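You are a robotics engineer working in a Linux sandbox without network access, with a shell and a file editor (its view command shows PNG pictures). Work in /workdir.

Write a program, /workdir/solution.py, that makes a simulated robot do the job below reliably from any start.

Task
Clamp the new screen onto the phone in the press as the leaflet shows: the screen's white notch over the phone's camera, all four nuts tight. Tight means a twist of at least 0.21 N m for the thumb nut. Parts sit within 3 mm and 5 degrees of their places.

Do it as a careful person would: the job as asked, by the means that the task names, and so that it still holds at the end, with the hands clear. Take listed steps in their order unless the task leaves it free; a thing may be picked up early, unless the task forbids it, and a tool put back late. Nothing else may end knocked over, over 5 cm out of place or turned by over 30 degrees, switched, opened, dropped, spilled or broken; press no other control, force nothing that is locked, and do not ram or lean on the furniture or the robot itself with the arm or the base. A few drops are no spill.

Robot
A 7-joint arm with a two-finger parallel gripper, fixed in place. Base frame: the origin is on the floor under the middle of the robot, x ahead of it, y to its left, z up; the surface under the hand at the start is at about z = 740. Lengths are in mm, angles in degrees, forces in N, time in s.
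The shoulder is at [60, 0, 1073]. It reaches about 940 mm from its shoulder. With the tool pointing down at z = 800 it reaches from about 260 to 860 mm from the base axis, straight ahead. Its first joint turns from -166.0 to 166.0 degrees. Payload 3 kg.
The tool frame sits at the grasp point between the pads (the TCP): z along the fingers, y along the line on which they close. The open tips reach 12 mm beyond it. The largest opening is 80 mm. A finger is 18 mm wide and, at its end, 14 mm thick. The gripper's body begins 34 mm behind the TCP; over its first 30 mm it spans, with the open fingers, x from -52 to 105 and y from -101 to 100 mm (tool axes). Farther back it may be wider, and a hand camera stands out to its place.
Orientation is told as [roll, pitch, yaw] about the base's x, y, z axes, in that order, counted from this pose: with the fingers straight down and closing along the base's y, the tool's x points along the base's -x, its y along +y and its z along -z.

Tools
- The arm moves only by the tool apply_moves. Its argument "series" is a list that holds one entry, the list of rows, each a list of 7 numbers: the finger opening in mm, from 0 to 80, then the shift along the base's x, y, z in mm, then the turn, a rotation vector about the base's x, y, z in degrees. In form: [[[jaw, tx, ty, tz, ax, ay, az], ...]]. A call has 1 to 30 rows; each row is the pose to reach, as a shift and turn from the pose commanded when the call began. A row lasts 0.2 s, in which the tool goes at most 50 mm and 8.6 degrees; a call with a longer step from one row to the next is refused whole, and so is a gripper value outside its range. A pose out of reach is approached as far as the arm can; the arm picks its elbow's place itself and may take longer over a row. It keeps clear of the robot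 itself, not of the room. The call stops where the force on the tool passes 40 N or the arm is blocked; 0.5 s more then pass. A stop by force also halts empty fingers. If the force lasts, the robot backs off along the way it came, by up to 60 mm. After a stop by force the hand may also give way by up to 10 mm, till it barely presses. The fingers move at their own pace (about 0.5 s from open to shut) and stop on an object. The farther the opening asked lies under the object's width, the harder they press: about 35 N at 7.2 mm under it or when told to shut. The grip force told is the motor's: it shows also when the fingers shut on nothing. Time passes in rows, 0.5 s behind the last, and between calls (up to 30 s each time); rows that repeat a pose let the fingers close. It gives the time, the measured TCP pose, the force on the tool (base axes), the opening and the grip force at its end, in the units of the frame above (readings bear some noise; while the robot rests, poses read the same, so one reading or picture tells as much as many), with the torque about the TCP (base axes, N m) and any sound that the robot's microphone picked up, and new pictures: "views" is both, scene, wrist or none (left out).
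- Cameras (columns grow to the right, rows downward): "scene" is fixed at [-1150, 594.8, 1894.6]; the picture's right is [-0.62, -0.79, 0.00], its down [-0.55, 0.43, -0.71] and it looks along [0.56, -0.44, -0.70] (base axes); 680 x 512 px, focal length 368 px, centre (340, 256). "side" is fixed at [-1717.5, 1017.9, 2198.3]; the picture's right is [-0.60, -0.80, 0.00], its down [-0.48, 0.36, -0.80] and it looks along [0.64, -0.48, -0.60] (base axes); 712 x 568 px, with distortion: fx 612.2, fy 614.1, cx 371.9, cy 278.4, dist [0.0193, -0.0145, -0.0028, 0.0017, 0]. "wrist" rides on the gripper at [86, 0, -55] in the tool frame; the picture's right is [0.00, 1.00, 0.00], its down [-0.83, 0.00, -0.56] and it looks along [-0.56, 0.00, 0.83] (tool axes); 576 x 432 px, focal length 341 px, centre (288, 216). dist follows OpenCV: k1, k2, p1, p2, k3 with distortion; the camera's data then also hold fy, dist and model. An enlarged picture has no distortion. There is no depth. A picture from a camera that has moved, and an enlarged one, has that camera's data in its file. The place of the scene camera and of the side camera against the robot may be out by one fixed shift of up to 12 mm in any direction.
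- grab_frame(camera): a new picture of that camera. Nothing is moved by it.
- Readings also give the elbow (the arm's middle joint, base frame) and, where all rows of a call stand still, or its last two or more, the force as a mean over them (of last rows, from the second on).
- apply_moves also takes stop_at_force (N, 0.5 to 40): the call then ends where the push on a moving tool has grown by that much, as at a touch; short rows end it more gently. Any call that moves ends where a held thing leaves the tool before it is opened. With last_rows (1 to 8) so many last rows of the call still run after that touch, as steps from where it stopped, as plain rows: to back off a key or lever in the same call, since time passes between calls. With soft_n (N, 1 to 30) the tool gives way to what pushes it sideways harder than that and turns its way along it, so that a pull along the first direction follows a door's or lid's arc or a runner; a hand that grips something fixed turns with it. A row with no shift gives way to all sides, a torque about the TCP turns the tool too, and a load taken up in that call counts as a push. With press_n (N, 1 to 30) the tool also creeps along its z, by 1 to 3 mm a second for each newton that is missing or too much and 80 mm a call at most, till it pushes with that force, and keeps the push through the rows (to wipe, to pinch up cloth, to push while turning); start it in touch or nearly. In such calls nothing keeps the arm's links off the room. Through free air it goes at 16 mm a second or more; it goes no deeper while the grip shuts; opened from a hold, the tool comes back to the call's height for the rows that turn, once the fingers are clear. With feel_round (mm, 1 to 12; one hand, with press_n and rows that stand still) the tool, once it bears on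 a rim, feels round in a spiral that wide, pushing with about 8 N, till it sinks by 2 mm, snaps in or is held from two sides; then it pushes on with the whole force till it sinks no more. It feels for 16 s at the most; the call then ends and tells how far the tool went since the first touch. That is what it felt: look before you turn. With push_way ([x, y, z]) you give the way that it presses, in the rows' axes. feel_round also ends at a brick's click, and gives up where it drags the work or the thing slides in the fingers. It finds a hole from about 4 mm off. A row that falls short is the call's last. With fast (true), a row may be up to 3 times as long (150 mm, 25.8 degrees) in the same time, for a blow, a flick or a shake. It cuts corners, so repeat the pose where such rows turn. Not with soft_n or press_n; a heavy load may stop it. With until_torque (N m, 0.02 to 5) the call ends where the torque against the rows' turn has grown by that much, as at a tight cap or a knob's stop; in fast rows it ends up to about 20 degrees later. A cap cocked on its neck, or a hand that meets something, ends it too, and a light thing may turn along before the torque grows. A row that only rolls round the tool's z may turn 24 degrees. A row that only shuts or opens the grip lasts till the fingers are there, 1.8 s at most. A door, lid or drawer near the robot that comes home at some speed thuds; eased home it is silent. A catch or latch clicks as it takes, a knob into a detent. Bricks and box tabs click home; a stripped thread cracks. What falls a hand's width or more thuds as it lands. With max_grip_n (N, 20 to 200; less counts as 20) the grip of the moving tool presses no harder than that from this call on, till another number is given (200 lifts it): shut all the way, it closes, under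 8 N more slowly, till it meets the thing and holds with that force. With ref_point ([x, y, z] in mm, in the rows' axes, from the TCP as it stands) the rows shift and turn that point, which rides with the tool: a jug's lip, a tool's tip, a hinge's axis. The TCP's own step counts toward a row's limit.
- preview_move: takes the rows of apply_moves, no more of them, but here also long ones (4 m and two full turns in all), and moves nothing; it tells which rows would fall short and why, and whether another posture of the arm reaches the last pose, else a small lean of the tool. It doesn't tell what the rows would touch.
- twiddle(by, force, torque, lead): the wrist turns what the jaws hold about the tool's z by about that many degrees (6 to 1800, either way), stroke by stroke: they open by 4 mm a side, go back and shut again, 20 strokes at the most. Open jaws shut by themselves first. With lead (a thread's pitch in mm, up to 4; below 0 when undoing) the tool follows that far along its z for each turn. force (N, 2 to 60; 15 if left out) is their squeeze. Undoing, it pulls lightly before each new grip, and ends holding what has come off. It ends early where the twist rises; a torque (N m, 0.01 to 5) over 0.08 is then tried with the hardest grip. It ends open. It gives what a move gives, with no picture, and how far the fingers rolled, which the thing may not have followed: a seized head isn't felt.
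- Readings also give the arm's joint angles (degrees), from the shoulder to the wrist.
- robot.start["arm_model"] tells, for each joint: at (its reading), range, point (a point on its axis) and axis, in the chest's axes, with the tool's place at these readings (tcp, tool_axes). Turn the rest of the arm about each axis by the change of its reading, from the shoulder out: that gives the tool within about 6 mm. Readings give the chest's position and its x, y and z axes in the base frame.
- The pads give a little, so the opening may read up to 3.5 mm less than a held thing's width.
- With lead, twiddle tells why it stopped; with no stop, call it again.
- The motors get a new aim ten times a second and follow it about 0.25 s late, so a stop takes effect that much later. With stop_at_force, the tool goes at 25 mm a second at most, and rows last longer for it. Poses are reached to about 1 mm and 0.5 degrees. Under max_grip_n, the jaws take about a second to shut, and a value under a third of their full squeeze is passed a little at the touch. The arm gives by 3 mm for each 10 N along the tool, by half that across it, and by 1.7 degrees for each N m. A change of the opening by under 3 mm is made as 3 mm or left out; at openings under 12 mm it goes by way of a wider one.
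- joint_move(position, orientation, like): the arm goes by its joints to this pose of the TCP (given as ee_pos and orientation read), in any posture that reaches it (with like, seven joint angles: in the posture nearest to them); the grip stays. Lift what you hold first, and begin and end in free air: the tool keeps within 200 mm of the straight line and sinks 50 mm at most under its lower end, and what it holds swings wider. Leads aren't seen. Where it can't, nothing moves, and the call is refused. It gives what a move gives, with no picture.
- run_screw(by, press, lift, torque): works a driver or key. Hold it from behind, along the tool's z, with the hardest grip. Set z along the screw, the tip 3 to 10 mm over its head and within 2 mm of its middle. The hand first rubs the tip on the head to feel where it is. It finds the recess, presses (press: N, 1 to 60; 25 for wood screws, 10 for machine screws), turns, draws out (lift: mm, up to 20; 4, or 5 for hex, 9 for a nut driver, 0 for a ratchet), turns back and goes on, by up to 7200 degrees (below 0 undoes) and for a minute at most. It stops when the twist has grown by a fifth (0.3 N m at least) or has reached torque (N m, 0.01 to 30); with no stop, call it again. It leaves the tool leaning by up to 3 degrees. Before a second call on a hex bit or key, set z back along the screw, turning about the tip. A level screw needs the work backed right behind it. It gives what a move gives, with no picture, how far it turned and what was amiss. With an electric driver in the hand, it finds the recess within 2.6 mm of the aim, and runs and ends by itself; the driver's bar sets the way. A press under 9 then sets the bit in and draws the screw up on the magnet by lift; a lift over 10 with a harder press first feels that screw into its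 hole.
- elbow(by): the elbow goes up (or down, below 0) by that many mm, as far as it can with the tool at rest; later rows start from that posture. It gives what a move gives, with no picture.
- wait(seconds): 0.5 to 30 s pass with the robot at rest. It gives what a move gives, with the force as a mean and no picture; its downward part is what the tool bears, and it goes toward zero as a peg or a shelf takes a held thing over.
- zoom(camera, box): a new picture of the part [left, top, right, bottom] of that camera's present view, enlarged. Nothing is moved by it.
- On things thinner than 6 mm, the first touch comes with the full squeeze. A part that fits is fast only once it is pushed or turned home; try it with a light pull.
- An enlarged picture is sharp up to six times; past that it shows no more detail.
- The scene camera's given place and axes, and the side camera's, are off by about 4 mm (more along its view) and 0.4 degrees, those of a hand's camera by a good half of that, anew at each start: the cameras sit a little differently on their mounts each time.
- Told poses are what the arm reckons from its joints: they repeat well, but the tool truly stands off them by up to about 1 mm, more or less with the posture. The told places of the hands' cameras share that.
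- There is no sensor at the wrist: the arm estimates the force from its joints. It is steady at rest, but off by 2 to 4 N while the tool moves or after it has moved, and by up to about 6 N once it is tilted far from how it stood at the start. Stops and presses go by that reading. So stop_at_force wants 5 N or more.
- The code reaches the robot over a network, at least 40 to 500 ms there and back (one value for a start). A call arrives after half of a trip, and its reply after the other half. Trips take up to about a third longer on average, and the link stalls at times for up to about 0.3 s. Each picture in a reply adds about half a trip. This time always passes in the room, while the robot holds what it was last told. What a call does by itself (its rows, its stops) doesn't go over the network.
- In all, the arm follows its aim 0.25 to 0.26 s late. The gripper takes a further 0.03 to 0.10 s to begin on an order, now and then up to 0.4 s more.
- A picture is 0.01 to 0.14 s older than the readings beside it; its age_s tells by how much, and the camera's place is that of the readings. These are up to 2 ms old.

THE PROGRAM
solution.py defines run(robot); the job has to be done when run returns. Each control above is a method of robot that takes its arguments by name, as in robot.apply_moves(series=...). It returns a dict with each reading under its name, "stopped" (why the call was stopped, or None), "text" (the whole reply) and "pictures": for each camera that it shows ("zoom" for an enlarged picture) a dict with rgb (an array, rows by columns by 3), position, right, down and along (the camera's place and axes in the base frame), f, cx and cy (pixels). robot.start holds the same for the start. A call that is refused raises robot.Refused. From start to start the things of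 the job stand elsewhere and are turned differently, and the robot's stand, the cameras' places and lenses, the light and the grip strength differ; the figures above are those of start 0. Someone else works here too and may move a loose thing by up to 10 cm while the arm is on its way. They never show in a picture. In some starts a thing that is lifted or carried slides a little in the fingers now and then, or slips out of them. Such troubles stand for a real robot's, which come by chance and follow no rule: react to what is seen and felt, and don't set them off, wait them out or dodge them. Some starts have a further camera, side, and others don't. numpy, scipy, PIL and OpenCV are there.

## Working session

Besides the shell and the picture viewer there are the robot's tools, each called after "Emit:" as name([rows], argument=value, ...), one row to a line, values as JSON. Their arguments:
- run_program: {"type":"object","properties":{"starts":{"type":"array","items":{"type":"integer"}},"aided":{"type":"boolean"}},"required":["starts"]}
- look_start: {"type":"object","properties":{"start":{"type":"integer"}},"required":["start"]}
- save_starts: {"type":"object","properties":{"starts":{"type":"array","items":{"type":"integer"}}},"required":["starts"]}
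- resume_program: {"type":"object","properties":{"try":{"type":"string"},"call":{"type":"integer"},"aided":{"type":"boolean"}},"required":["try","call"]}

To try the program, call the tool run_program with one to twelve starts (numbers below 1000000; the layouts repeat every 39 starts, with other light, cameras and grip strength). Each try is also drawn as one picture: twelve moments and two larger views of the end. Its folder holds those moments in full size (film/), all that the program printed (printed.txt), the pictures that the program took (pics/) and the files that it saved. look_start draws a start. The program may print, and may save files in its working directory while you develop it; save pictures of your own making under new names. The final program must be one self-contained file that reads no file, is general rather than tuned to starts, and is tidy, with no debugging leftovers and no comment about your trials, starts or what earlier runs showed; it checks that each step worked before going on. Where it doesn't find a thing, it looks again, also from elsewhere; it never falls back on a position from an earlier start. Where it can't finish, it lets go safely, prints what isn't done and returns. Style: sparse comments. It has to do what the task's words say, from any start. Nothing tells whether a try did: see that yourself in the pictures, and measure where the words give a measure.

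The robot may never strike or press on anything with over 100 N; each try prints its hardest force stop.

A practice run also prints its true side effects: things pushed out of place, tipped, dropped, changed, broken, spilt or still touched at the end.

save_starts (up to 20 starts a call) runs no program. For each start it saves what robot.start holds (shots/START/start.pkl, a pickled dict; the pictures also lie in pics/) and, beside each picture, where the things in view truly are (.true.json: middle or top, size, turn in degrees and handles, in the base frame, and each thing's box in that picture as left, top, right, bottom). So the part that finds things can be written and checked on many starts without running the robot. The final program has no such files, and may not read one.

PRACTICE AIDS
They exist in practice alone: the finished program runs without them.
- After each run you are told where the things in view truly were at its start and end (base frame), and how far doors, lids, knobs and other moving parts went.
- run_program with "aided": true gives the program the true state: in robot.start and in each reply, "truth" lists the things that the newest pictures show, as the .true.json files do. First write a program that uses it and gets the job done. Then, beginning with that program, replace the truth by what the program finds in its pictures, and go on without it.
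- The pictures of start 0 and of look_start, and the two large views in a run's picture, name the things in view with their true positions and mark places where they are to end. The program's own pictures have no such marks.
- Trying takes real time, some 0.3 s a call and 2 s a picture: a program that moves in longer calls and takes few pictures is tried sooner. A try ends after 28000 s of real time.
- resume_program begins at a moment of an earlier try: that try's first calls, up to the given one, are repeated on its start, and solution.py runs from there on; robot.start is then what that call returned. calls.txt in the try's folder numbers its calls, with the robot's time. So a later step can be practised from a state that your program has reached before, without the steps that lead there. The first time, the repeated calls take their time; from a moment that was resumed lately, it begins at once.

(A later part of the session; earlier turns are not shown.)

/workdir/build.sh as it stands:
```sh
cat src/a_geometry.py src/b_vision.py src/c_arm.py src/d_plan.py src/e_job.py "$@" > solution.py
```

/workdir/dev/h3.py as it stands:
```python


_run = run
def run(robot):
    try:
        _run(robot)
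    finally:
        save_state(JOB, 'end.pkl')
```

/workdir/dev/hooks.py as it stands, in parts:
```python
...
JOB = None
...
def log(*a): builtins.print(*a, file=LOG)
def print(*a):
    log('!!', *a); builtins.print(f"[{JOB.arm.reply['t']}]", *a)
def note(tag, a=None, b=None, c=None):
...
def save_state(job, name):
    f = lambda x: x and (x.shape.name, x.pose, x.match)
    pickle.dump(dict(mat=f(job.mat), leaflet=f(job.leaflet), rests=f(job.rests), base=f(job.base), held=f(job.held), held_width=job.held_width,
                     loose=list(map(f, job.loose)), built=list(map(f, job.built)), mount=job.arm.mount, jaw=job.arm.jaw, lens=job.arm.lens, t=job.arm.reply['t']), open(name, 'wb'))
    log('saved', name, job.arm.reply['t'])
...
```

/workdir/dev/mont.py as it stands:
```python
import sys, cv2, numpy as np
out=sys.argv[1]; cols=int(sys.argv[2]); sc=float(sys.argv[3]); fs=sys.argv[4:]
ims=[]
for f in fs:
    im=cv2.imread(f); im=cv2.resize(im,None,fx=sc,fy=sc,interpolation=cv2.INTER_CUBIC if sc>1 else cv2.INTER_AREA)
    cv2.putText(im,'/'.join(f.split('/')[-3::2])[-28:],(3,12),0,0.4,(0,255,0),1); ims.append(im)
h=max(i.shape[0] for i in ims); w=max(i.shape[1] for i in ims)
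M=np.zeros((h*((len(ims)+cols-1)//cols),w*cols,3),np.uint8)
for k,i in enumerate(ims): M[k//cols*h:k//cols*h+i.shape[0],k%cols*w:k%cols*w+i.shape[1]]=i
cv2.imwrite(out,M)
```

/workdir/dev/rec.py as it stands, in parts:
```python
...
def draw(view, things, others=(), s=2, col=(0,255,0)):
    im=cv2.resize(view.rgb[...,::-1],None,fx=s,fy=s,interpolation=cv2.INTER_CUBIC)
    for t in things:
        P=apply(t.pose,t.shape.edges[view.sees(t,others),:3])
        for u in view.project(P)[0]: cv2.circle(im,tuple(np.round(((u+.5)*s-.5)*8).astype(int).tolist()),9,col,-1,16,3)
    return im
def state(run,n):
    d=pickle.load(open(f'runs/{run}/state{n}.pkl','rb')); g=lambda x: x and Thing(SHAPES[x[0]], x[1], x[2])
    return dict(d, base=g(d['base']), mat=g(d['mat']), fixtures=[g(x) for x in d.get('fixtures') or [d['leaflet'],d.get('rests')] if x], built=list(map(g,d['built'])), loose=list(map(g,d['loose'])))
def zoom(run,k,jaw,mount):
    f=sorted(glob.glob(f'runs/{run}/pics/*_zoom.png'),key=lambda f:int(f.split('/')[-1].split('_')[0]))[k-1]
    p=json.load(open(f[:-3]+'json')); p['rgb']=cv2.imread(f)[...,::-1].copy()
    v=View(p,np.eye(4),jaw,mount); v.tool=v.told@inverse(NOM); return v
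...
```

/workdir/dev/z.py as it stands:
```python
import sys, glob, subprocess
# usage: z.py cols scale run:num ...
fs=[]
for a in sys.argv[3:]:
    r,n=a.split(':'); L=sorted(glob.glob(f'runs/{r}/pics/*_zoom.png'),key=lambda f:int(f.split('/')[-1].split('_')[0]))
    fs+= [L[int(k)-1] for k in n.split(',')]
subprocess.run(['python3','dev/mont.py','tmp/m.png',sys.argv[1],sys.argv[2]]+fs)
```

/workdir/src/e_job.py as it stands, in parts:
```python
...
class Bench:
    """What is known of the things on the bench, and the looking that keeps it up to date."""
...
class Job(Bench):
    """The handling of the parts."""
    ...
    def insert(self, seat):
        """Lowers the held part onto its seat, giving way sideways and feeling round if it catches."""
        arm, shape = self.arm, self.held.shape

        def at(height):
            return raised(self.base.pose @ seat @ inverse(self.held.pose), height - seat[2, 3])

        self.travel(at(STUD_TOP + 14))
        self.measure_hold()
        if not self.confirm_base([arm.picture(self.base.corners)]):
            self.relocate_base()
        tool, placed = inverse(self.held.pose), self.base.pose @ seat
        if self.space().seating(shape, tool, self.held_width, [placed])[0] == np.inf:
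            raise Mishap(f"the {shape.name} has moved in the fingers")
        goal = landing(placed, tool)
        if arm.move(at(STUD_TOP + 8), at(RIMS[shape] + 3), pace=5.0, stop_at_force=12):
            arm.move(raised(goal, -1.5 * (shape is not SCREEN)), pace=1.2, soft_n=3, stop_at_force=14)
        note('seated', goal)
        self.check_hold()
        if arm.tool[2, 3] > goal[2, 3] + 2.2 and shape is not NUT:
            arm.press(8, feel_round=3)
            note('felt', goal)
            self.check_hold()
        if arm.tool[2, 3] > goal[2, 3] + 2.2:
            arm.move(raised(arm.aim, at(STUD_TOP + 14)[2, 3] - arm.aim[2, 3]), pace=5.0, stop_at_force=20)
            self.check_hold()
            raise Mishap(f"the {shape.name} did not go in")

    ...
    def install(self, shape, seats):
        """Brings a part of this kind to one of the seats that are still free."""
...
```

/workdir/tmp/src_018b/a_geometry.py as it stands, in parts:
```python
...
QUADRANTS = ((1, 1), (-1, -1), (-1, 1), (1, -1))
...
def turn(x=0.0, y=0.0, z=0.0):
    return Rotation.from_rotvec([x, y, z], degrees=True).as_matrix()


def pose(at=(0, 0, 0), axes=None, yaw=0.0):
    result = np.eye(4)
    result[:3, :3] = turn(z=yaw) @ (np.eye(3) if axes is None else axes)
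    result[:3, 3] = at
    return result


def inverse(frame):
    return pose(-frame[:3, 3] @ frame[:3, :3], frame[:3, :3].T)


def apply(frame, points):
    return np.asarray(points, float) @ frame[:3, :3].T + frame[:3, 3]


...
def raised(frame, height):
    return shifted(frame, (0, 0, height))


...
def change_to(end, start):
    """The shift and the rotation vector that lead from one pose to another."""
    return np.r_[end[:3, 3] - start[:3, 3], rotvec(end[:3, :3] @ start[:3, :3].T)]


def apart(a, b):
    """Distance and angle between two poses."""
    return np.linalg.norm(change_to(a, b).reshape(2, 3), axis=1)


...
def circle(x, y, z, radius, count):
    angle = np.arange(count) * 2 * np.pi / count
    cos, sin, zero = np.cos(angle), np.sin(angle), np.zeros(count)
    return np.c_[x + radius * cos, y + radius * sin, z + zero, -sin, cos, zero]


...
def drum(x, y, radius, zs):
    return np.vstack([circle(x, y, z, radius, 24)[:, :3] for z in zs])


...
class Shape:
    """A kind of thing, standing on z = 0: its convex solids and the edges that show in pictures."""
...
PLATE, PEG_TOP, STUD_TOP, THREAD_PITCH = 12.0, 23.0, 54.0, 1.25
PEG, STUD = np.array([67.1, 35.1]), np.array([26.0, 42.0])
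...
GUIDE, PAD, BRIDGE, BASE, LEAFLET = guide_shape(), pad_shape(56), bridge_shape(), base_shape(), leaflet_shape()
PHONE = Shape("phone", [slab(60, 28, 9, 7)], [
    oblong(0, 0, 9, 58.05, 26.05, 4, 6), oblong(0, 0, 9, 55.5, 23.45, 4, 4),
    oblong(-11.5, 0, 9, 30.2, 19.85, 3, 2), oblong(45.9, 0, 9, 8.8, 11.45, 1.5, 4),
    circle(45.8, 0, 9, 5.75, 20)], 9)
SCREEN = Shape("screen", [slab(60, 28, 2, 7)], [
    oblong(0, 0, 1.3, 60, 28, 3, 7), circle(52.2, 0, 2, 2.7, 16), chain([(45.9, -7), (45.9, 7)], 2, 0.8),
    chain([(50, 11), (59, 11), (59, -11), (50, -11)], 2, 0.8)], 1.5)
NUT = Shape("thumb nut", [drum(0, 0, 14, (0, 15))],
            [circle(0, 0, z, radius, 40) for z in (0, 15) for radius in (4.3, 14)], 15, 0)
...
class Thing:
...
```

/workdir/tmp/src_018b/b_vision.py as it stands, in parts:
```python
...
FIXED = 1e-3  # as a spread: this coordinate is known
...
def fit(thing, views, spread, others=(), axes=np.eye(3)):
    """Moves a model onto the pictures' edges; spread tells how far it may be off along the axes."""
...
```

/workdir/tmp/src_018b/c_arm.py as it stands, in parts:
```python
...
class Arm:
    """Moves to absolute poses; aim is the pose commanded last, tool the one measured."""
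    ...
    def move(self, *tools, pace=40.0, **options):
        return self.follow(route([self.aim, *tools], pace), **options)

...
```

```bash
cd /workdir && python3 - <<'EOF'
def sub(f, a, b):
    s=open(f).read(); assert s.count(a)==1, (f, a, s.count(a)); open(f,'w').write(s.replace(a,b))
sub('src/e_job.py', '''            arm.move(raised(goal, -1.5 * (shape is not SCREEN)), pace=1.2, soft_n=3, stop_at_force=14)
''','''            arm.move(raised(goal, -1.5 * (shape is not SCREEN)), pace=0.5 if shape is NUT else 1.2,
                     soft_n=3, stop_at_force=14)
''')
EOF
cat > final.sh <<'EOF'
cat src/a_geometry.py src/b_vision.py src/c_arm.py src/d_plan.py src/e_job.py | grep -Ev "^\s*(if .*: )?note\(" > solution.py
python3 -c "import ast;ast.parse(open('solution.py').read())" && grep -n "[^.]note(" solution.py
EOF
cat > dev/drop.py <<'EOF'

# dev: drops every part once on its way to the press
import random as _random
DROPPED, CARRY = set(), [False]
DROP_KINDS = (GUIDE, PHONE, SCREEN, PAD, BRIDGE, NUT)
_follow, _travel, _insert, _install2 = Arm.follow, Bench.travel, Job.insert, Job.install
def insert(self, seat):
    CARRY[0] = len(self.built) not in DROPPED and self.held.shape in DROP_KINDS
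    return _insert(self, seat)
def follow(self, path, **options):
    if not (CARRY[0] and JOB.held): return _follow(self, path, **options)
    CARRY[0] = False; DROPPED.add(len(JOB.built))
    rng = _random.Random(int(self.reply['t'] * 10))
    near = [k for k, p in enumerate(path) if apart(p, path[-1])[0] < 90]
    k = rng.choice(near) if rng.random() < 0.5 else rng.randrange(len(path))
    k = max(0, k - 1); first = max(0, k - 15)
    if first: _follow(self, path[:first])
    rows = [[0 if i < k else min(80, JOB.held_width + 12), *change_to(p, self.aim).tolist()] for i, p in list(enumerate(path + path[-1:] * 3))[first:k + 3]]
    self.robot.apply_moves(series=[rows])
    reply = self.robot.apply_moves(series=[[[rows[-1][0], 0, 0, 0, 0, 0, 0]]])
    reply['stopped'] = 'DEV: the held thing left the tool'; self.note(reply)
    log('DROP', JOB.held.shape.name, 'over', apply(inverse(JOB.base.pose), apply(self.tool, JOB.held.middle)))
    return False
def install2(self, shape, seats):
    n, t = len(self.built), self.arm.reply['t']
    try:
        _install2(self, shape, seats); log(f"RESULT {shape.name} ok {self.arm.reply['t'] - t:.0f}")
    except Stuck as e:
        save_state(self, f'stuck{n}.pkl'); print(f"RESULT {shape.name} STUCK: {e}")
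        if self.held or shape is not NUT and shape is not BRIDGE: raise
        self.built.append(Thing(shape, [s for s in seats if not any(p.shape is shape and apart(p.pose, s)[0] < 20 for p in self.built)][0]))
def add_nut(self):
    self.install(NUT, [pose((*STUD * way, STUD_TOP - 3), yaw=yaw) for yaw in range(0, 360, 40) for way in QUADRANTS]); return True
Arm.follow, Job.insert, Job.install, Job.add_nut, Job.tighten = follow, insert, install2, add_nut, lambda *a: True
def print(*a):
    log('!!', *a)
    if 'slipped' not in a[0]: builtins.print(f"[{JOB.arm.reply['t']}]", *a)
EOF
sh final.sh; sh build.sh dev/hooks.py dev/h3.py dev/drop.py
```

```text
751:    def note(self, reply, aim=None):
```

Emit:
run_program(starts=[3,4,6,7], aided=true)

```text
start 3: the program ran to its end; ended at 992 s after 399 calls; force stops 0; side effects: none; picture: runs/022_start3/film.png
truly, at the start (base frame, mm): press base middle [469.0, 23.0, 773.0], turned -89.0 degrees; corner guide middle [310.0, 310.0, 756.0], turned -65.0 degrees; corner guide middle [405.0, 404.0, 756.0], turned -175.0 degrees; corner guide middle [441.0, 484.0, 756.0], turned 85.0 degrees; corner guide middle [350.0, 159.0, 756.0], turned -16.0 degrees; screenless phone middle [597.0, 74.0, 750.0], turned -84.0 degrees; new screen middle [480.0, 278.0, 755.0], turned -90.0 degrees; rubber press pad middle [367.0, -161.0, 751.0], turned -110.0 degrees; clamp bridge middle [322.0, -30.0, 762.0], turned -23.0 degrees; clamp bridge middle [503.0, -196.0, 762.0], turned 4.0 degrees; thumb nut middle [414.0, -337.0, 753.0], turned -90.0 degrees; thumb nut middle [550.0, -271.0, 753.0], turned 36.0 degrees; thumb nut middle [575.0, -323.0, 753.0], turned -10.0 degrees; thumb nut middle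 [389.0, -261.0, 753.0], turned -68.0 degrees; grey work mat middle [481.0, 63.0, 747.0], turned -90.0 degrees; screen press leaflet middle [803.0, 110.0, 873.0], turned -93.0 degrees
truly, at the end (base frame, mm): press base middle [469.0, 23.0, 773.0], turned -89.0 degrees; corner guide middle [439.0, 83.0, 768.0], turned 90.0 degrees; corner guide middle [498.0, -38.0, 768.0], turned -87.0 degrees; corner guide middle [442.0, -39.0, 768.0], turned 179.0 degrees; corner guide middle [496.0, 84.0, 768.0], turned -2.0 degrees; screenless phone middle [469.0, 23.0, 762.0], turned -89.0 degrees; new screen middle [468.0, 23.0, 768.0], turned -89.0 degrees; rubber press pad middle [406.0, -67.0, 767.0], turned -91.0 degrees; clamp bridge middle [322.0, -30.0, 762.0], turned -23.0 degrees; clamp bridge middle [503.0, -196.0, 762.0], turned 4.0 degrees; thumb nut middle [414.0, -337.0, 753.0], turned -90.0 degrees; thumb nut middle [550.0, -271.0, 753.0], turned 36.0 degrees; thumb nut middle [575.0, -323.0, 753.0], turned -10.0 degrees; thumb nut middle [389.0, -261.0, 753.0], turned -68.0 degrees; grey work mat middle [481.0, 63.0, 747.0], turned -90.0 degrees
[633.3] Trying again: the press pad was not seen where it had been.
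[676.3] Trying again: the press pad was not seen where it had been.
[718.7] Trying again: the press pad was not seen where it had been.
[766.5] Trying again: the press pad was not seen where it had been.
[812.1] Trying again: the press pad was not seen where it had been.
[855.8] Trying again: the press pad was not seen where it had been.
[899.8] Trying again: the press pad was not seen where it had been.
[944.7] Trying again: the press pad was not seen where it had been.
[990.5] Trying again: the press pad was not seen where it had been.
[990.5] RESULT press pad STUCK: the press pad could not be put in its place
[990.5] Stopped: the press pad could not be put in its place.
[992.3] Not done: 1 x press pad to put in, 2 x clamp bridge to put in, 4 x thumb nut to put in, 4 x thumb nut to tighten.

start 4: the program ran to its end; ended at 1180 s after 461 calls; force stops 0; side effects: none; picture: runs/022_start4/film.png
truly, at the start (base frame, mm): press base middle [308.0, 515.0, 773.0], turned 152.0 degrees; corner guide middle [-79.0, 628.0, 756.0], turned -53.0 degrees; corner guide middle [49.0, 660.0, 756.0], turned -42.0 degrees; corner guide middle [89.0, 720.0, 756.0], turned -34.0 degrees; corner guide middle [7.0, 709.0, 756.0], turned -19.0 degrees; screenless phone middle [205.0, 693.0, 750.0], turned -41.0 degrees; new screen middle [131.0, 619.0, 755.0], turned -45.0 degrees; rubber press pad middle [593.0, 349.0, 751.0], turned 93.0 degrees; clamp bridge middle [243.0, 334.0, 762.0], turned -11.0 degrees; clamp bridge middle [633.0, 241.0, 762.0], turned -29.0 degrees; thumb nut middle [499.0, 83.0, 753.0], turned -159.0 degrees; thumb nut middle [512.0, 178.0, 753.0], turned -7.0 degrees; thumb nut middle [542.0, 259.0, 753.0], turned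 104.0 degrees; thumb nut middle [431.0, 169.0, 753.0], turned -39.0 degrees; grey work mat middle [283.0, 467.0, 747.0], turned -45.0 degrees
truly, at the end (base frame, mm): press base middle [308.0, 515.0, 773.0], turned 152.0 degrees; corner guide middle [240.0, 519.0, 768.0], turned 154.0 degrees; corner guide middle [267.0, 570.0, 768.0], turned 62.0 degrees; corner guide middle [375.0, 512.0, 768.0], turned -28.0 degrees; corner guide middle [347.0, 462.0, 768.0], turned -118.0 degrees; screenless phone middle [307.0, 516.0, 762.0], turned -28.0 degrees; new screen middle [309.0, 515.0, 768.0], turned -28.0 degrees; rubber press pad middle [308.0, 516.0, 774.0], turned 152.0 degrees; clamp bridge middle [415.0, 422.0, 762.0], turned 165.0 degrees; clamp bridge middle [633.0, 241.0, 762.0], turned -29.0 degrees; thumb nut middle [499.0, 83.0, 753.0], turned -159.0 degrees; thumb nut middle [542.0, 259.0, 753.0], turned 104.0 degrees; grey work mat middle [283.0, 467.0, 747.0], turned -45.0 degrees; screen press leaflet middle [471.0, 708.0, 873.0], turned -42.0 degrees
[147.9] Trying again: the corner guide is not where it was.
[1068.8] Trying again: the hand did not get where it was sent.
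[1074.5] Trying again: the hand did not get where it was sent.
[1117.3] Trying again: the hand did not get where it was sent.
[1123.0] Trying again: the hand did not get where it was sent.
[1128.8] Trying again: the hand did not get where it was sent.
[1134.7] Trying again: the hand did not get where it was sent.
[1140.7] Trying again: the hand did not get where it was sent.
[1146.6] Trying again: the hand did not get where it was sent.
[1152.5] Trying again: the hand did not get where it was sent.
[1158.5] Trying again: the hand did not get where it was sent.
[1164.2] Trying again: the hand did not get where it was sent.
[1164.2] RESULT clamp bridge STUCK: the clamp bridge could not be put in its place
[1164.2] Stopped: the clamp bridge could not be put in its place.
[1180.2] Not done: 2 x clamp bridge to put in, 4 x thumb nut to put in, 4 x thumb nut to tighten.

start 6: the program ran to its end; ended at 1535 s after 634 calls; force stops 1, the hardest at 40 N; side effects: none; picture: runs/022_start6/film.png
truly, at the start (base frame, mm): press base middle [367.0, 563.0, 773.0], turned 117.0 degrees; corner guide middle [106.0, 658.0, 756.0], turned 133.0 degrees; corner guide middle [150.0, 639.0, 756.0], turned 111.0 degrees; corner guide middle [184.0, 475.0, 756.0], turned 73.0 degrees; corner guide middle [164.0, 557.0, 756.0], turned -54.0 degrees; screenless phone middle [259.0, 792.0, 750.0], turned -48.0 degrees; new screen middle [216.0, 676.0, 755.0], turned -45.0 degrees; rubber press pad middle [649.0, 397.0, 751.0], turned -2.0 degrees; clamp bridge middle [420.0, 353.0, 762.0], turned 164.0 degrees; clamp bridge middle [558.0, 326.0, 762.0], turned 26.0 degrees; thumb nut middle [445.0, 240.0, 753.0], turned -154.0 degrees; thumb nut middle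 [684.0, 280.0, 753.0], turned -77.0 degrees; thumb nut middle [568.0, 156.0, 753.0], turned -127.0 degrees; thumb nut middle [512.0, 265.0, 753.0], turned -57.0 degrees
truly, at the end (base frame, mm): press base middle [367.0, 563.0, 773.0], turned 117.0 degrees; corner guide middle [421.0, 523.0, 768.0], turned -63.0 degrees; corner guide middle [314.0, 605.0, 768.0], turned 118.0 degrees; corner guide middle [369.0, 497.0, 768.0], turned -151.0 degrees; corner guide middle [365.0, 631.0, 768.0], turned 26.0 degrees; screenless phone middle [367.0, 563.0, 762.0], turned -63.0 degrees; new screen middle [368.0, 565.0, 768.0], turned -62.0 degrees; rubber press pad middle [368.0, 564.0, 774.0], turned 117.0 degrees; clamp bridge middle [380.0, 541.0, 774.0], turned -63.0 degrees; clamp bridge middle [356.0, 586.0, 774.0], turned -63.0 degrees; thumb nut middle [417.0, 560.0, 797.0], turned 46.0 degrees; thumb nut middle [498.0, 481.0, 753.0], turned -47.0 degrees; thumb nut middle [568.0, 156.0, 753.0], turned -127.0 degrees; thumb nut middle [318.0, 567.0, 804.0], turned 45.0 degrees; grey work mat middle [367.0, 522.0, 747.0], turned -45.0 degrees; screen press leaflet middle [559.0, 771.0, 873.0], turned -48.0 degrees
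[430.6] Trying again: the corner guide was not seen where it had been.
[491.8] Trying again: the corner guide was not seen where it had been.
[550.3] Trying again: the corner guide was not seen where it had been.
[1298.9] Trying again: the thumb nut was not seen in its seat.
[1353.0] Trying again: the thumb nut did not go in.
[1364.7] Trying again: the thumb nut did not go in.
[1376.5] Trying again: the thumb nut did not go in.
[1388.5] Trying again: the thumb nut did not go in.
[1400.3] Trying again: the thumb nut did not go in.
[1412.5] Trying again: the thumb nut did not go in.
[1424.6] Trying again: the thumb nut did not go in.
[1436.5] Trying again: the thumb nut did not go in.
[1449.1] Trying again: the thumb nut did not go in.
[1460.8] Trying again: the thumb nut did not go in.
[1473.0] Trying again: the thumb nut did not go in.
[1485.8] Trying again: the thumb nut did not go in.
[1497.6] Trying again: the thumb nut did not go in.
[1509.6] Trying again: the thumb nut did not go in.
[1521.2] Trying again: the thumb nut did not go in.
[1521.2] RESULT thumb nut STUCK: the thumb nut could not be put in its place
[1521.2] Stopped: the thumb nut could not be put in its place.
[1534.8] Not done: 3 x thumb nut to put in, 4 x thumb nut to tighten.

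start 7: the program ran to its end; ended at 664 s after 298 calls; force stops 0; side effects: none; picture: runs/022_start7/film.png
truly, at the start (base frame, mm): press base middle [341.0, 484.0, 773.0], turned -43.0 degrees; corner guide middle [130.0, 819.0, 756.0], turned 134.0 degrees; corner guide middle [191.0, 542.0, 756.0], turned -119.0 degrees; corner guide middle [138.0, 758.0, 756.0], turned -142.0 degrees; corner guide middle [77.0, 737.0, 756.0], turned -110.0 degrees; screenless phone middle [362.0, 717.0, 750.0], turned 144.0 degrees; new screen middle [202.0, 689.0, 755.0], turned -45.0 degrees; rubber press pad middle [580.0, 460.0, 751.0], turned -48.0 degrees; clamp bridge middle [238.0, 412.0, 762.0], turned -131.0 degrees; clamp bridge middle [511.0, 403.0, 762.0], turned 28.0 degrees; thumb nut middle [549.0, 176.0, 753.0], turned -83.0 degrees; thumb nut middle [392.0, 291.0, 753.0], turned 76.0 degrees; thumb nut middle [639.0, 385.0, 753.0], turned -138.0 degrees; thumb nut middle [588.0, 230.0, 753.0], turned 46.0 degrees; grey work mat middle [354.0, 537.0, 747.0], turned -45.0 degrees
truly, at the end (base frame, mm): press base middle [338.0, 452.0, 773.0], turned -26.0 degrees; corner guide middle [271.0, 453.0, 768.0], turned 155.0 degrees; corner guide middle [296.0, 504.0, 768.0], turned 64.0 degrees; corner guide middle [380.0, 401.0, 768.0], turned -116.0 degrees; corner guide middle [405.0, 452.0, 768.0], turned -27.0 degrees; screenless phone middle [285.0, 555.0, 758.0], turned -152.0 degrees; new screen middle [202.0, 689.0, 755.0], turned -45.0 degrees; rubber press pad middle [580.0, 460.0, 751.0], turned -48.0 degrees; clamp bridge middle [238.0, 411.0, 762.0], turned -131.0 degrees; clamp bridge middle [511.0, 403.0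, 762.0], turned 28.0 degrees; thumb nut middle [549.0, 176.0, 753.0], turned -83.0 degrees; thumb nut middle [392.0, 291.0, 753.0], turned 76.0 degrees; thumb nut middle [639.0, 385.0, 753.0], turned -138.0 degrees; thumb nut middle [588.0, 230.0, 753.0], turned 46.0 degrees; grey work mat middle [354.0, 537.0, 747.0], turned -45.0 degrees; screen press leaflet middle [530.0, 811.0, 873.0], turned -37.0 degrees
[254.8] Trying again: the corner guide was not seen where it had been.
[511.9] Trying again: the phone is not where it was.
[521.0] Trying again: the phone is not where it was.
[530.0] Trying again: the phone is not where it was.
[539.4] Trying again: the phone is not where it was.
[548.6] Trying again: the phone is not where it was.
[558.0] Trying again: the phone is not where it was.
[567.5] Trying again: the phone is not where it was.
[576.7] Trying again: the phone is not where it was.
[585.9] Trying again: the phone is not where it was.
[595.2] Trying again: the phone is not where it was.
[604.8] Trying again: the phone is not where it was.
[614.2] Trying again: the phone is not where it was.
[623.9] Trying again: the phone is not where it was.
[633.5] Trying again: the phone is not where it was.
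[642.8] Trying again: the phone is not where it was.
[651.9] Trying again: the phone is not where it was.
[661.2] Trying again: the phone is not where it was.
[661.2] RESULT phone STUCK: the phone could not be put in its place
[661.2] Stopped: the phone could not be put in its place.
[663.7] Not done: 1 x phone to put in, 1 x screen to put in, 1 x press pad to put in, 2 x clamp bridge to put in, 4 x thumb nut to put in, 4 x thumb nut to tighten.
```

```bash
cd /workdir; grep -h "DROP\|RESULT" runs/022_start{3,4,6,7}/log.txt | tr '\n' ' ' | sed 's/DROP/\n/g' | cut -c1-110; echo; grep -A9 "DROP press pad" runs/022_start3/log.txt | cut -c1-330
```

```text
 corner guide over [-113.36  -72.37   41.64] RESULT corner guide ok 76 
 corner guide over [60.84 28.45 85.37] RESULT corner guide ok 143 
 corner guide over [ 60.61 -28.53  85.78] RESULT corner guide ok 78 
 corner guide over [-346.9   -24.14   40.02] RESULT corner guide ok 79 
 phone over [ 0.17 -0.1  97.33] RESULT phone ok 76 
 screen over [-137.77    7.8    51.08] RESULT screen ok 70 
 press pad over [ 41.37 -23.78  99.8 ] !! RESULT press pad STUCK: the press pad could not be put in its place 
 corner guide over [-181.07   13.83   57.47] RESULT corner guide ok 99 
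 corner guide over [ 60.49  28.86 100.49] RESULT corner guide ok 178 
 corner guide over [30.4  41.5  88.17] RESULT corner guide ok 200 
 corner guide over [-130.61  -37.43   66.52] RESULT corner guide ok 82 
 phone over [-113.03   70.8    68.34] RESULT phone ok 91 
 screen over [-10.36   0.5   95.14] RESULT screen ok 122 
 press pad over [278.74 -10.03  30.53] RESULT press pad ok 90 
 clamp bridge over [ 26.43 -28.53 105.76] !! RESULT clamp bridge STUCK: the clamp bridge could not be put in i
 corner guide over [50.95 57.54 69.11] RESULT corner guide ok 88 
 corner guide over [-60.02 -28.7   85.51] RESULT corner guide ok 111 
 corner guide over [61.   28.54 78.07] RESULT corner guide ok 74 
 corner guide over [-60.67 -29.11  85.4 ] RESULT corner guide ok 354 
 phone over [ 0.01  0.01 72.68] RESULT phone ok 43 
 screen over [47.05 23.45 75.45] RESULT screen ok 84 
 press pad over [-267.63 -168.35   37.2 ] RESULT press pad ok 77 
 clamp bridge over [-26.12   0.22  98.76] RESULT clamp bridge ok 158 
 clamp bridge over [-248.34  -51.14   41.08] RESULT clamp bridge ok 81 
 thumb nut over [-219.12  -10.18   46.97] RESULT thumb nut ok 96 
 thumb nut over [-26.12 -42.4   83.23] !! RESULT thumb nut STUCK: the thumb nut could not be put in its place 
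 corner guide over [12.35  8.69 69.53] RESULT corner guide ok 87 
 corner guide over [-180.03   23.8    60.27] RESULT corner guide ok 71 
 corner guide over [-185.7    14.65   53.61] RESULT corner guide ok 147 
 corner guide over [-327.11   40.44   45.31] RESULT corner guide ok 99 
 phone over [-46.27  57.71  80.94] !! RESULT phone STUCK: the phone could not be put in its place 

DROP press pad over [ 41.37 -23.78  99.8 ]
579.7 SLIP [445.3 -20.4 856.8] w 65.4 DEV: the held thing left the tool
!! Trying again: the press pad slipped out of the fingers.
596.0 parts: pad[407, -68, 768]1.00/41 pad[407, -68, 768]1.00/41 pad[407, -68, 769]1.00/41
596.0 parts: nut[551, -272, 755]0.92 nut[414, -339, 755]0.92 nut[576, -324, 755]0.89 bridge[503, -198, 763]0.99 nut[389, -262, 755]0.87 pad[407, -68, 769]1.00/40 bridge[322, -30, 763]0.96
596.0 PLAN press pad cost inf
596.0 DRAW [-66.19 -22.77   0.  ] tilt 180 cost 76.6
622.8   pressed: off [ 0.5  -0.16  0.77] [ 0.1  -0.02 -0.18] F [-1.9, -0.2, 7.1] w 0.0 17.9 q7 55.3 
627.7   drawn: off [-66.4  -23.16 -18.03] [ 0.02  0.1  -0.08] F [0.0, 2.7, 1.8] w 0.0 17.8 q7 53.2 
633.3 parts: nut[551, -272, 755]0.92 nut[414, -339, 755]0.92 nut[576, -324, 755]0.89 nut[389, -262, 755]0.87 bridge[323, -31, 764]1.00 bridge[504, -198, 763]0.97
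```

```bash
cd /workdir && grep -A24 "DROP clamp bridge" runs/022_start4/log.txt | cut -c1-250; echo; grep -A12 "DROP phone" runs/022_start7/log.txt | cut -c1-300
```

```text
DROP clamp bridge over [ 26.43 -28.53 105.76]
929.2 SLIP [319.2 478.  872.9] w 33.6 DEV: the held thing left the tool
!! Trying again: the clamp bridge slipped out of the fingers.
946.0 parts: bridge[210, 453, 763]0.93/82 bridge[210, 453, 763]0.92/82 bridge[210, 453, 763]0.92/82
946.0 parts: nut[500, 82, 753]0.95 nut[431, 168, 754]0.94 nut[513, 177, 754]0.93 bridge[634, 240, 762]0.93 nut[543, 258, 754]0.90 bridge[210, 453, 763]0.92/82
946.0 PLAN clamp bridge cost 35.3 tips [41.38  1.9  16.  ] pitch 90 tilt 26 open 46 twist 34 wd 311
959.4   hover: match 0.99 at [210.74 453.62 762.61] moved [ 0.3   0.64 -0.71] [ 0.24 -0.42  0.03] err [ 0.74 -0.38  0.61] yaw 48 tilt 82 #100
965.8   down: off [ 0.28 -0.48  0.14] [ 0.18 -0.05  0.06] F [0.3, -0.9, 0.9] w 45.9 0.1 q7 -149.1 
967.5   gripped: off [ 0.18 -0.38  0.14] [ 0.18 -0.05  0.06] F [0.5, -0.9, 0.9] w 31.8 19.9 q7 -149.2 
969.3   park: match 1.00 at [224.92 400.09 798.43] moved [0. 0. 0.] [0. 0. 0.]  #100
973.8     stop: stopped in row 6: the held thing left the tool; the commanded pose is now the measured one [218.5, 407.7, 833.4] [0.6, 0.1, 0.6]
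973.8 SLIP [218.5 407.7 833.4] w 0.0 stopped in row 6: the held thing left the tool; the commanded pose is now the measured one
!! Trying again: the clamp bridge slipped out of the fingers.
991.1 parts: bridge[218, 454, 763]0.93/82 bridge[218, 454, 763]0.93/82 bridge[218, 454, 763]0.93/82
991.1 parts: nut[500, 82, 753]0.95 nut[431, 168, 754]0.94 nut[513, 177, 754]0.93 bridge[634, 240, 762]0.93 nut[543, 258, 754]0.90 bridge[218, 454, 763]0.93/82
991.1 PLAN clamp bridge cost 35.3 tips [41.38  1.9  16.  ] pitch 90 tilt 26 open 46 twist 34 wd 314
1005.9   hover: match 1.00 at [217.75 454.97 762.97] moved [ 0.24  0.76 -0.23] [0.04 0.19 0.05] err [ 0.75 -0.03  0.97] yaw 50 tilt 82 #104
1012.5   down: off [-0.2   0.1   0.01] [ 0.12  0.12 -0.03] F [0.4, -0.3, 1.5] w 45.9 0.0 q7 -150.7 
1014.1   gripped: off [-0.2   0.    0.01] [ 0.12  0.12 -0.03] F [0.5, -0.3, 1.5] w 31.8 19.8 q7 -150.7 
1016.0   park: match 1.00 at [224.92 400.09 798.43] moved [0. 0. 0.] [0. 0. 0.]  #104
1026.0   held: match 0.97 at [224.69 399.06 824.44] moved [-0.25 -1.42  0.75] [0.04 0.31 0.19] err [ 0.69 -0.94  1.44] yaw -105 tilt 90 #105
1039.2 parts: nut[500, 82, 753]0.95 nut[431, 168, 754]0.94 nut[513, 177, 754]0.93 bridge[634, 240, 762]0.93 nut[543, 258, 754]0.90 bridge[220, 400, 797]0.96/85
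1039.2 PLAN clamp bridge cost 14.7 tips [-6.36  0.   20.64] pitch 45 tilt 40 open 36 twist 98 wd 397
1049.1   hover: match 0.98 at [220.07 400.9  797.95] moved [0.35 0.64 0.71] [ 0.5   0.74 -1.12] err [ 1.07 -0.1   0.95] yaw -105 tilt 85 #107
1056.3   down: off [ 0.01 -0.16 -0.2 ] [ 0.08 -0.12  0.08] F [2.3, 1.9, 0.8] w 36.3 0.2 q7 -88.1 

DROP phone over [-46.27  57.71  80.94]
463.0 SLIP [347.2 557.7 840.6] w 67.0 DEV: the held thing left the tool
!! Trying again: the phone slipped out of the fingers.
477.3 parts: phone[330, 596, 768]1.00/41 phone[330, 596, 768]1.00/41 phone[330, 596, 768]1.00/41
477.3 parts: nut[392, 292, 755]0.97 pad[581, 460, 752]0.96 bridge[237, 413, 764]0.94 nut[588, 230, 755]0.93 nut[549, 177, 755]0.90 nut[639, 386, 755]0.89 bridge[511, 404, 763]0.88 screen[201, 691, 756]1.00 phone[330, 596, 768]1.00/41
477.3 PLAN phone cost inf
477.3 DRAW [-33.04 -72.86   0.  ] tilt 180 cost 69.0
496.0   pressed: off [  0.52  -0.02 -16.47] [-0.08 -0.18  0.1 ] F [0.5, -2.7, 3.5] w 0.0 32.3 q7 -6.1 
500.9   drawn: off [-30.88 -64.12 -15.07] [ 1.04 -0.36 -0.1 ] F [4.7, 19.4, 5.3] w 0.0 32.7 q7 -6.7 
505.1 parts: nut[392, 292, 755]0.97 pad[581, 460, 752]0.96 bridge[237, 413, 764]0.94 nut[588, 230, 755]0.93 nut[549, 177, 755]0.90 nut[639, 386, 755]0.89 bridge[511, 404, 763]0.88 screen[201, 691, 756]1.00 phone[285, 557, 752]0.68
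505.1 PLAN phone cost 24.9 tips [-25.     0.     6.57] pitch 32 tilt 32 open 64 twist -38 wd 642
511.9   hover: match 0.00 at [282.55 555.52 751.63] moved [-1.97 -1.06  0.07] [ 0.   -0.   -0.28] err [-2.45  0.52 -6.37] yaw -152 tilt 17 #63
!! Trying again: the phone is not where it was.
```

```bash
cd /workdir && grep -A14 "^1056.3   down" runs/022_start4/log.txt | cut -c1-250; grep -A8 "^1074.5" runs/022_start4/log.txt | tail -4| cut -c1-200; grep -B6 -A3 "^1123.0   short" runs/022_start4/log.txt | cut -c1-250; echo; grep -A34 "DROP thumb nut" runs/022_start6/log.txt | cut -c1-220 | head -44
```

```text
1056.3   down: off [ 0.01 -0.16 -0.2 ] [ 0.08 -0.12  0.08] F [2.3, 1.9, 0.8] w 36.3 0.2 q7 -88.1 
1057.8   gripped: off [ 0.01 -0.16 -0.1 ] [ 0.15 -0.14  0.02] F [2.5, 2.0, 1.0] w 21.9 19.7 q7 -88.1 
1059.6   park: match 1.00 at [246.14 378.87 762.43] moved [0. 0. 0.] [0. 0. 0.]  #107
1066.8   short: off [-3.61  4.93 43.5 ] [29.93  0.11 29.79] F [-0.2, 1.4, 0.0] w 21.9 20.0 q7 14.2 
!! Trying again: the hand did not get where it was sent.
1068.8   park: match 1.00 at [267.35 357.66 762.43] moved [0. 0. 0.] [0. 0. 0.]  #107
1072.5   short: off [-21.82  23.45  97.4 ] [26.82 -0.67 26.33] F [-0.1, 2.4, -0.2] w 21.9 20.2 q7 10.9 
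!! Trying again: the hand did not get where it was sent.
1074.5   park: match 1.00 at [267.35 357.66 762.43] moved [0. 0. 0.] [0. 0. 0.]  #107
1081.4   held: match 0.56 at [267.54 356.94 787.22] moved [ 0.56 -0.38 -0.31] [ 0.36  0.2  -0.05] err [ 4.54 12.94  1.22] yaw 165 tilt 0 #108
1093.7 parts: nut[500, 82, 753]0.95 nut[431, 168, 754]0.94 nut[513, 177, 754]0.93 bridge[634, 240, 762]0.93 nut[543, 258, 754]0.90 bridge[264, 343, 762]0.99
1093.7 PLAN clamp bridge cost 2.1 tips [ 0.   0.  23.8] pitch 0 tilt 0 open 36 twist 16 wd 322
1099.7   hover: match 0.96 at [264.28 343.02 762.56] moved [ 0.46 -0.21  0.13] [0.   0.   0.06] err [ 1.28 -0.98  0.56] yaw 165 tilt 0 #110
1106.5   down: off [-0.18 -0.02  0.84] [-0.12 -0.07  0.14] F [0.2, 0.6, 0.3] w 35.7 0.1 q7 37.2 
1108.0   gripped: off [-0.08 -0.12 -0.46] [-0.12 -0.07  0.14] F [0.7, 0.4, 1.9] w 21.6 20.1 q7 37.3 
1106.5   down: off [-0.18 -0.02  0.84] [-0.12 -0.07  0.14] F [0.2, 0.6, 0.3] w 35.7 0.1 q7 37.2 
1108.0   gripped: off [-0.08 -0.12 -0.46] [-0.12 -0.07  0.14] F [0.7, 0.4, 1.9] w 21.6 20.1 q7 37.3 
1115.3   short: off [-15.59 -38.08  16.96] [-0.13  0.17  3.04] F [-0.3, 0.4, -0.2] w 21.3 19.6 q7 43.4 
!! Trying again: the hand did not get where it was sent.

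DROP thumb nut over [-219.12  -10.18   46.97]
1131.7 SLIP [476.3 373.9 801.7] w 38.9 DEV: the held thing left the tool
!! Trying again: the thumb nut slipped out of the fingers.
1147.1 parts: nut[493, 321, 755]0.87 nut[494, 320, 756]0.87/7
1147.1 parts: nut[683, 281, 755]0.87 nut[567, 157, 755]0.84 nut[493, 321, 755]0.86 nut[445, 240, 755]0.83
1147.1 PLAN thumb nut cost 1.0 tips [0.  0.  2.5] pitch 0 tilt 0 open 42 twist 23 wd 463
1159.3   hover: match 0.97 at [493.24 321.04 754.78] moved [-0.13  0.01 -0.19] [-0.  0.  0.] err [-0.76  0.04  1.78] yaw -50 tilt 0 #123
1165.1   down: off [ 0.26 -0.34 -0.08] [0.19 0.12 0.1 ] F [0.6, 0.1, 2.3] w 42.1 0.0 q7 -57.8 
1166.4   gripped: off [ 0.26 -0.34  0.02] [0.19 0.12 0.1 ] F [-0.4, 0.4, 1.9] w 25.4 38.1 q7 -57.8 
1175.4   held: match 0.79 at [316.86 568.21 822.66] moved [-0.22  0.79 -0.01] [-0.19  0.22 -0.  ] err [-0.14  0.21  1.66] yaw -13 tilt 0 #124
1175.4   base: match 0.86 at [366.86 563.97 774.23] moved [ 0.34  0.32 -0.17] [-0.  0. -0.] err [-0.14  0.97  1.23] yaw 117 tilt 0 #125
1182.1   seated: off [-0.03 -0.01  0.13] [-0.18  0.12  0.23] F [-1.9, 0.1, 5.8] w 25.4 37.7 q7 -53.8 
1200.5 ee_pos: [317.8, 568.1, 812.1] | orientation: [0.4, -0.1, -22.5] | torque: [-0.21, -0.09, 0.15] | gripper_width: 39.7 | stops so far: 1, the hardest at 40 N | fingers rolled: 300.0 | strokes: 3
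1203.5   check: match 0.89 at [317.49 567.98 805.08] moved [-0.12  0.24 -0.66] [0.21 0.11 0.  ] err [-0.51  0.98  1.08] yaw 45 tilt 0 #126
RESULT thumb nut ok 96
saved state10.pkl 1203.5
1207.5 parts: nut[683, 281, 755]0.87 nut[445, 240, 755]0.96 nut[568, 157, 755]0.84
1207.5 PLAN thumb nut cost 0.9 tips [0.  0.  2.5] pitch 0 tilt 0 open 42 twist 8 wd 380
1212.7   hover: match 0.97 at [444.39 239.72 754.76] moved [-0.33 -0.27 -0.08] [-0.  0.  0.] err [-0.61 -0.28  1.76] yaw -154 tilt 0 #128
1218.3   down: off [-0.29 -0.32 -0.36] [ 0.14 -0.01  0.  ] F [-0.6, 0.7, 3.3] w 41.6 0.0 q7 -32.5 
1219.7   gripped: off [-0.19 -0.42 -0.26] [ 0.14 -0.01 -0.1 ] F [-0.7, 0.6, 3.5] w 26.5 38.1 q7 -32.5 
1228.5     stop: DEV: the held thing left the tool [416.6, 559.8, 837.2] [-1.8, 0.9, 2.0]
DROP thumb nut over [-26.12 -42.4   83.23]
1228.5 SLIP [416.6 559.8 837.2] w 38.3 DEV: the held thing left the tool
!! Trying again: the thumb nut slipped out of the fingers.
1243.9 parts: nut[496, 610, 756]0.73 nut[496, 609, 756]0.68/17 nut[495, 610, 756]0.66/16
1243.9 parts: nut[683, 281, 755]0.87 nut[568, 157, 755]0.84 nut[496, 611, 755]0.69
1243.9 PLAN thumb nut cost 0.9 tips [0.  0.  2.5] pitch 0 tilt 0 open 42 twist 9 wd 671
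1257.3   hover: match 0.69 at [496.68 610.4  754.86] moved [ 0.25 -0.28 -0.14] [-0. -0.  0.] err [-0.32  0.4   1.86] yaw -27 tilt 180 #132
1263.1   down: off [0.02 0.3  0.64] [-0.14  0.18  0.07] F [-1.4, 0.9, 2.0] w 42.1 0.0 q7 -19.6 
1264.5   gripped: off [-0.08  0.3   0.54] [-0.14  0.18  0.07] F [-1.1, 0.4, 1.5] w 27.0 37.9 q7 -19.6 
1271.0   held: match 0.81 at [415.59 561.27 823.4 ] moved [-0.68  0.36  0.43] [ 0.33 -0.37  0.  ] err [-0.41  0.27  1.4 ] yaw -13 tilt 180 #133
1271.0   base: match 0.89 at [366.93 563.48 774.53] moved [ 0.07 -0.49  0.3 ] [0.   0.   0.06] err [-0.07  0.48  1.53] yaw 117 tilt 0 #134
1277.8   seated: off [-0.36  0.09 -1.53] [ 0.29 -0.05  0.09] F [0.6, -0.5, 2.8] w 27.0 37.5 q7 -31.9 
1295.9 ee_pos: [417.6, 559.2, 810.5] | orientation: [-0.5, 0.3, -42.7] | torque: [-0.34, 0.07, 0.03] | gripper_width: 42.9 | stops so far: 1, the hardest at 40 N | fingers rolled: 300.0 | strokes: 3
1298.9   check: match 0.33 at [412.13 558.93 804.5 ] moved [-4.06 -0.82 -1.53] [ 0.6  -0.11  0.01] err [-3.87 -1.07  7.5 ] yaw 46 tilt 180 #135
!! Trying again: the thumb nut was not seen in its seat.
1311.3 parts: nut[414, 560, 798]0.63/10 nut[417, 560, 798]0.60/11
1311.3 parts: nut[683, 281, 755]0.87 nut[568, 157, 755]0.84
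1322.9 parts: nut[568, 157, 755]0.84 nut[684, 281, 755]0.96
1322.9 PLAN thumb nut cost 0.9 tips [0.  0.  2.5] pitch 0 tilt 0 open 42 twist 10 wd 605
1327.8   hover: match 0.97 at [684.08 280.74 754.86] moved [0.08 0.1  0.02] [-0. -0. -0.] err [0.08 0.74 1.86] yaw -77 tilt 0 #140
1333.8   down: off [ 0.12 -0.34 -0.06] [-0.16 -0.11 -0.04] F [-2.5, 0.2, 1.4] w 41.9 0.0 q7 -22.0 
1335.2   gripped: off [ 0.12 -0.24  0.04] [-0.16 -0.11 -0.04] F [-2.3, -0.2, 1.7] w 25.4 38.1 q7 -22.0 
```

```bash
cd /workdir && python3 dev/z.py 3 0.8 022_start6:128,132,133,124,135,126
```

```text
(no output)
```

View /workdir/tmp/m.png

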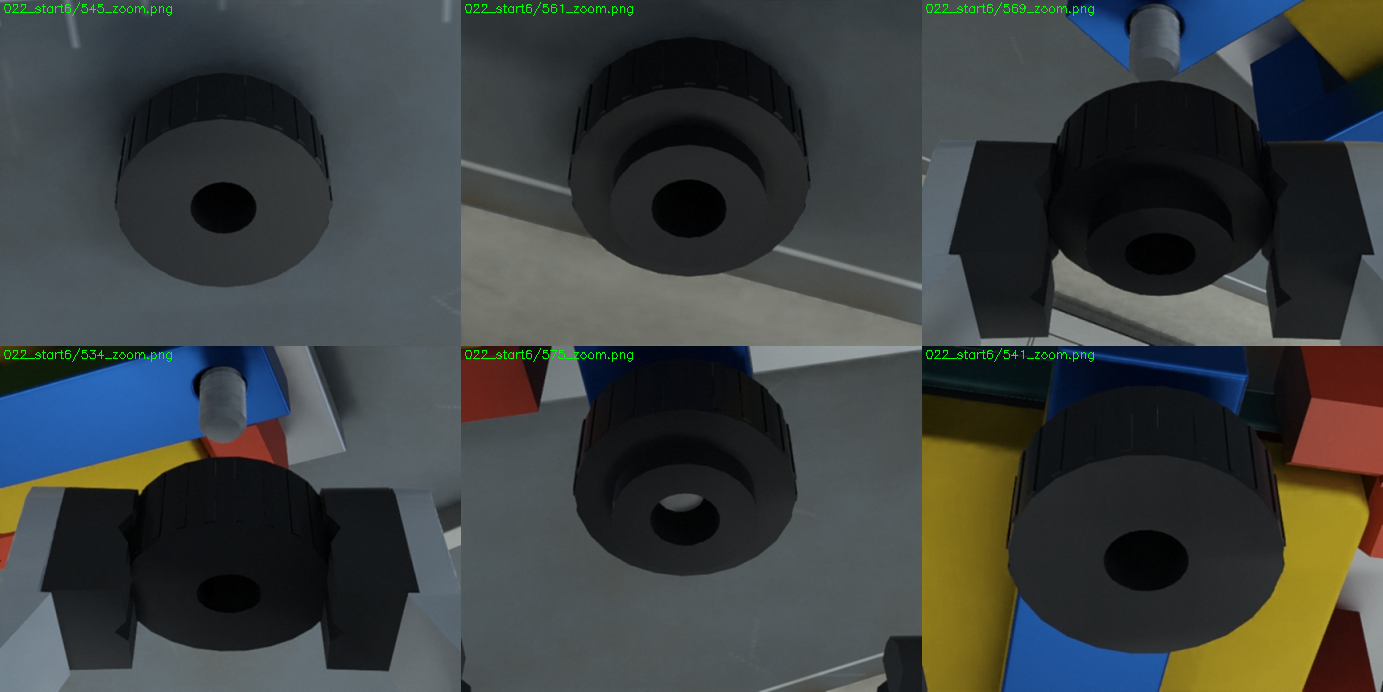

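```bash
cd /workdir && cat > dev/v6.py <<'EOF'
exec(open('dev/rec.py').read())
run='022_start6'; st=state(run,10)
def nut(r,h,R=14,hole=4.3): return Shape("thumb nut",[drum(0,0,R,(h,15)),drum(0,0,r,(0,h))],[circle(0,0,z,q,40) for z,q in ((15,R),(15,hole),(h,R),(0,r),(0,hole))]+[circle(0,0,h,r,20)],15,0)
v=zoom(run,132,42,st['mount'])
for r in (8.5,8.75,9,9.25):
  row=[]
  for h in (3,3.5,4,4.5,5):
    t=fit(Thing(nut(r,h),pose((496.7,610.4,762.2),turn(x=180))),[v],(2,2,.15,FIXED,FIXED,FIXED)); row.append(f'{t.match:.2f}')
  print(r,row)
S=nut(9,4)
t=fit(Thing(S,pose((496.7,610.4,762.2),turn(x=180))),[v],(2,2,.15,FIXED,FIXED,FIXED)); print(t.middle)
v2=zoom(run,128,42,st['mount']); t2=fit(Thing(S,pose((444.4,239.7,747.2))),[v2],(2,2,.15,FIXED,FIXED,FIXED)); print(t2.match,t2.middle)
v3=zoom(run,126,42,st['mount']); t3=fit(Thing(S,pose((317.5,568,797.6))),[v3],(2,2,2,2,2,FIXED)); print(t3.match,t3.middle)
for nm,vv,tt in (('down',v,t),('up',v2,t2)):
    o=fit(Thing(S,tt.pose@pose((0,0,15),turn(x=180))),[vv],(3,3,.15,FIXED,FIXED,FIXED)); print(nm,'wrong way',o.match)
cv2.imwrite('tmp/m.png',np.hstack([draw(a,[b],s=1) for a,b in ((v,t),(v2,t2),(v3,t3))]))
EOF
python3 dev/v6.py
```

```text
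8.5 ['0.74', '0.76', '0.68', '0.74', '0.61']
8.75 ['0.78', '0.89', '0.92', '0.93', '0.80']
9 ['0.73', '0.92', '0.93', '0.92', '0.78']
9.25 ['0.75', '0.92', '0.93', '0.92', '0.81']
[496.7  610.43 754.78]
1.0 [444.47 239.79 754.63]
1.0 [317.43 567.9  805.16]
down wrong way 0.594059405940594
up wrong way 0.46405228758169936
```

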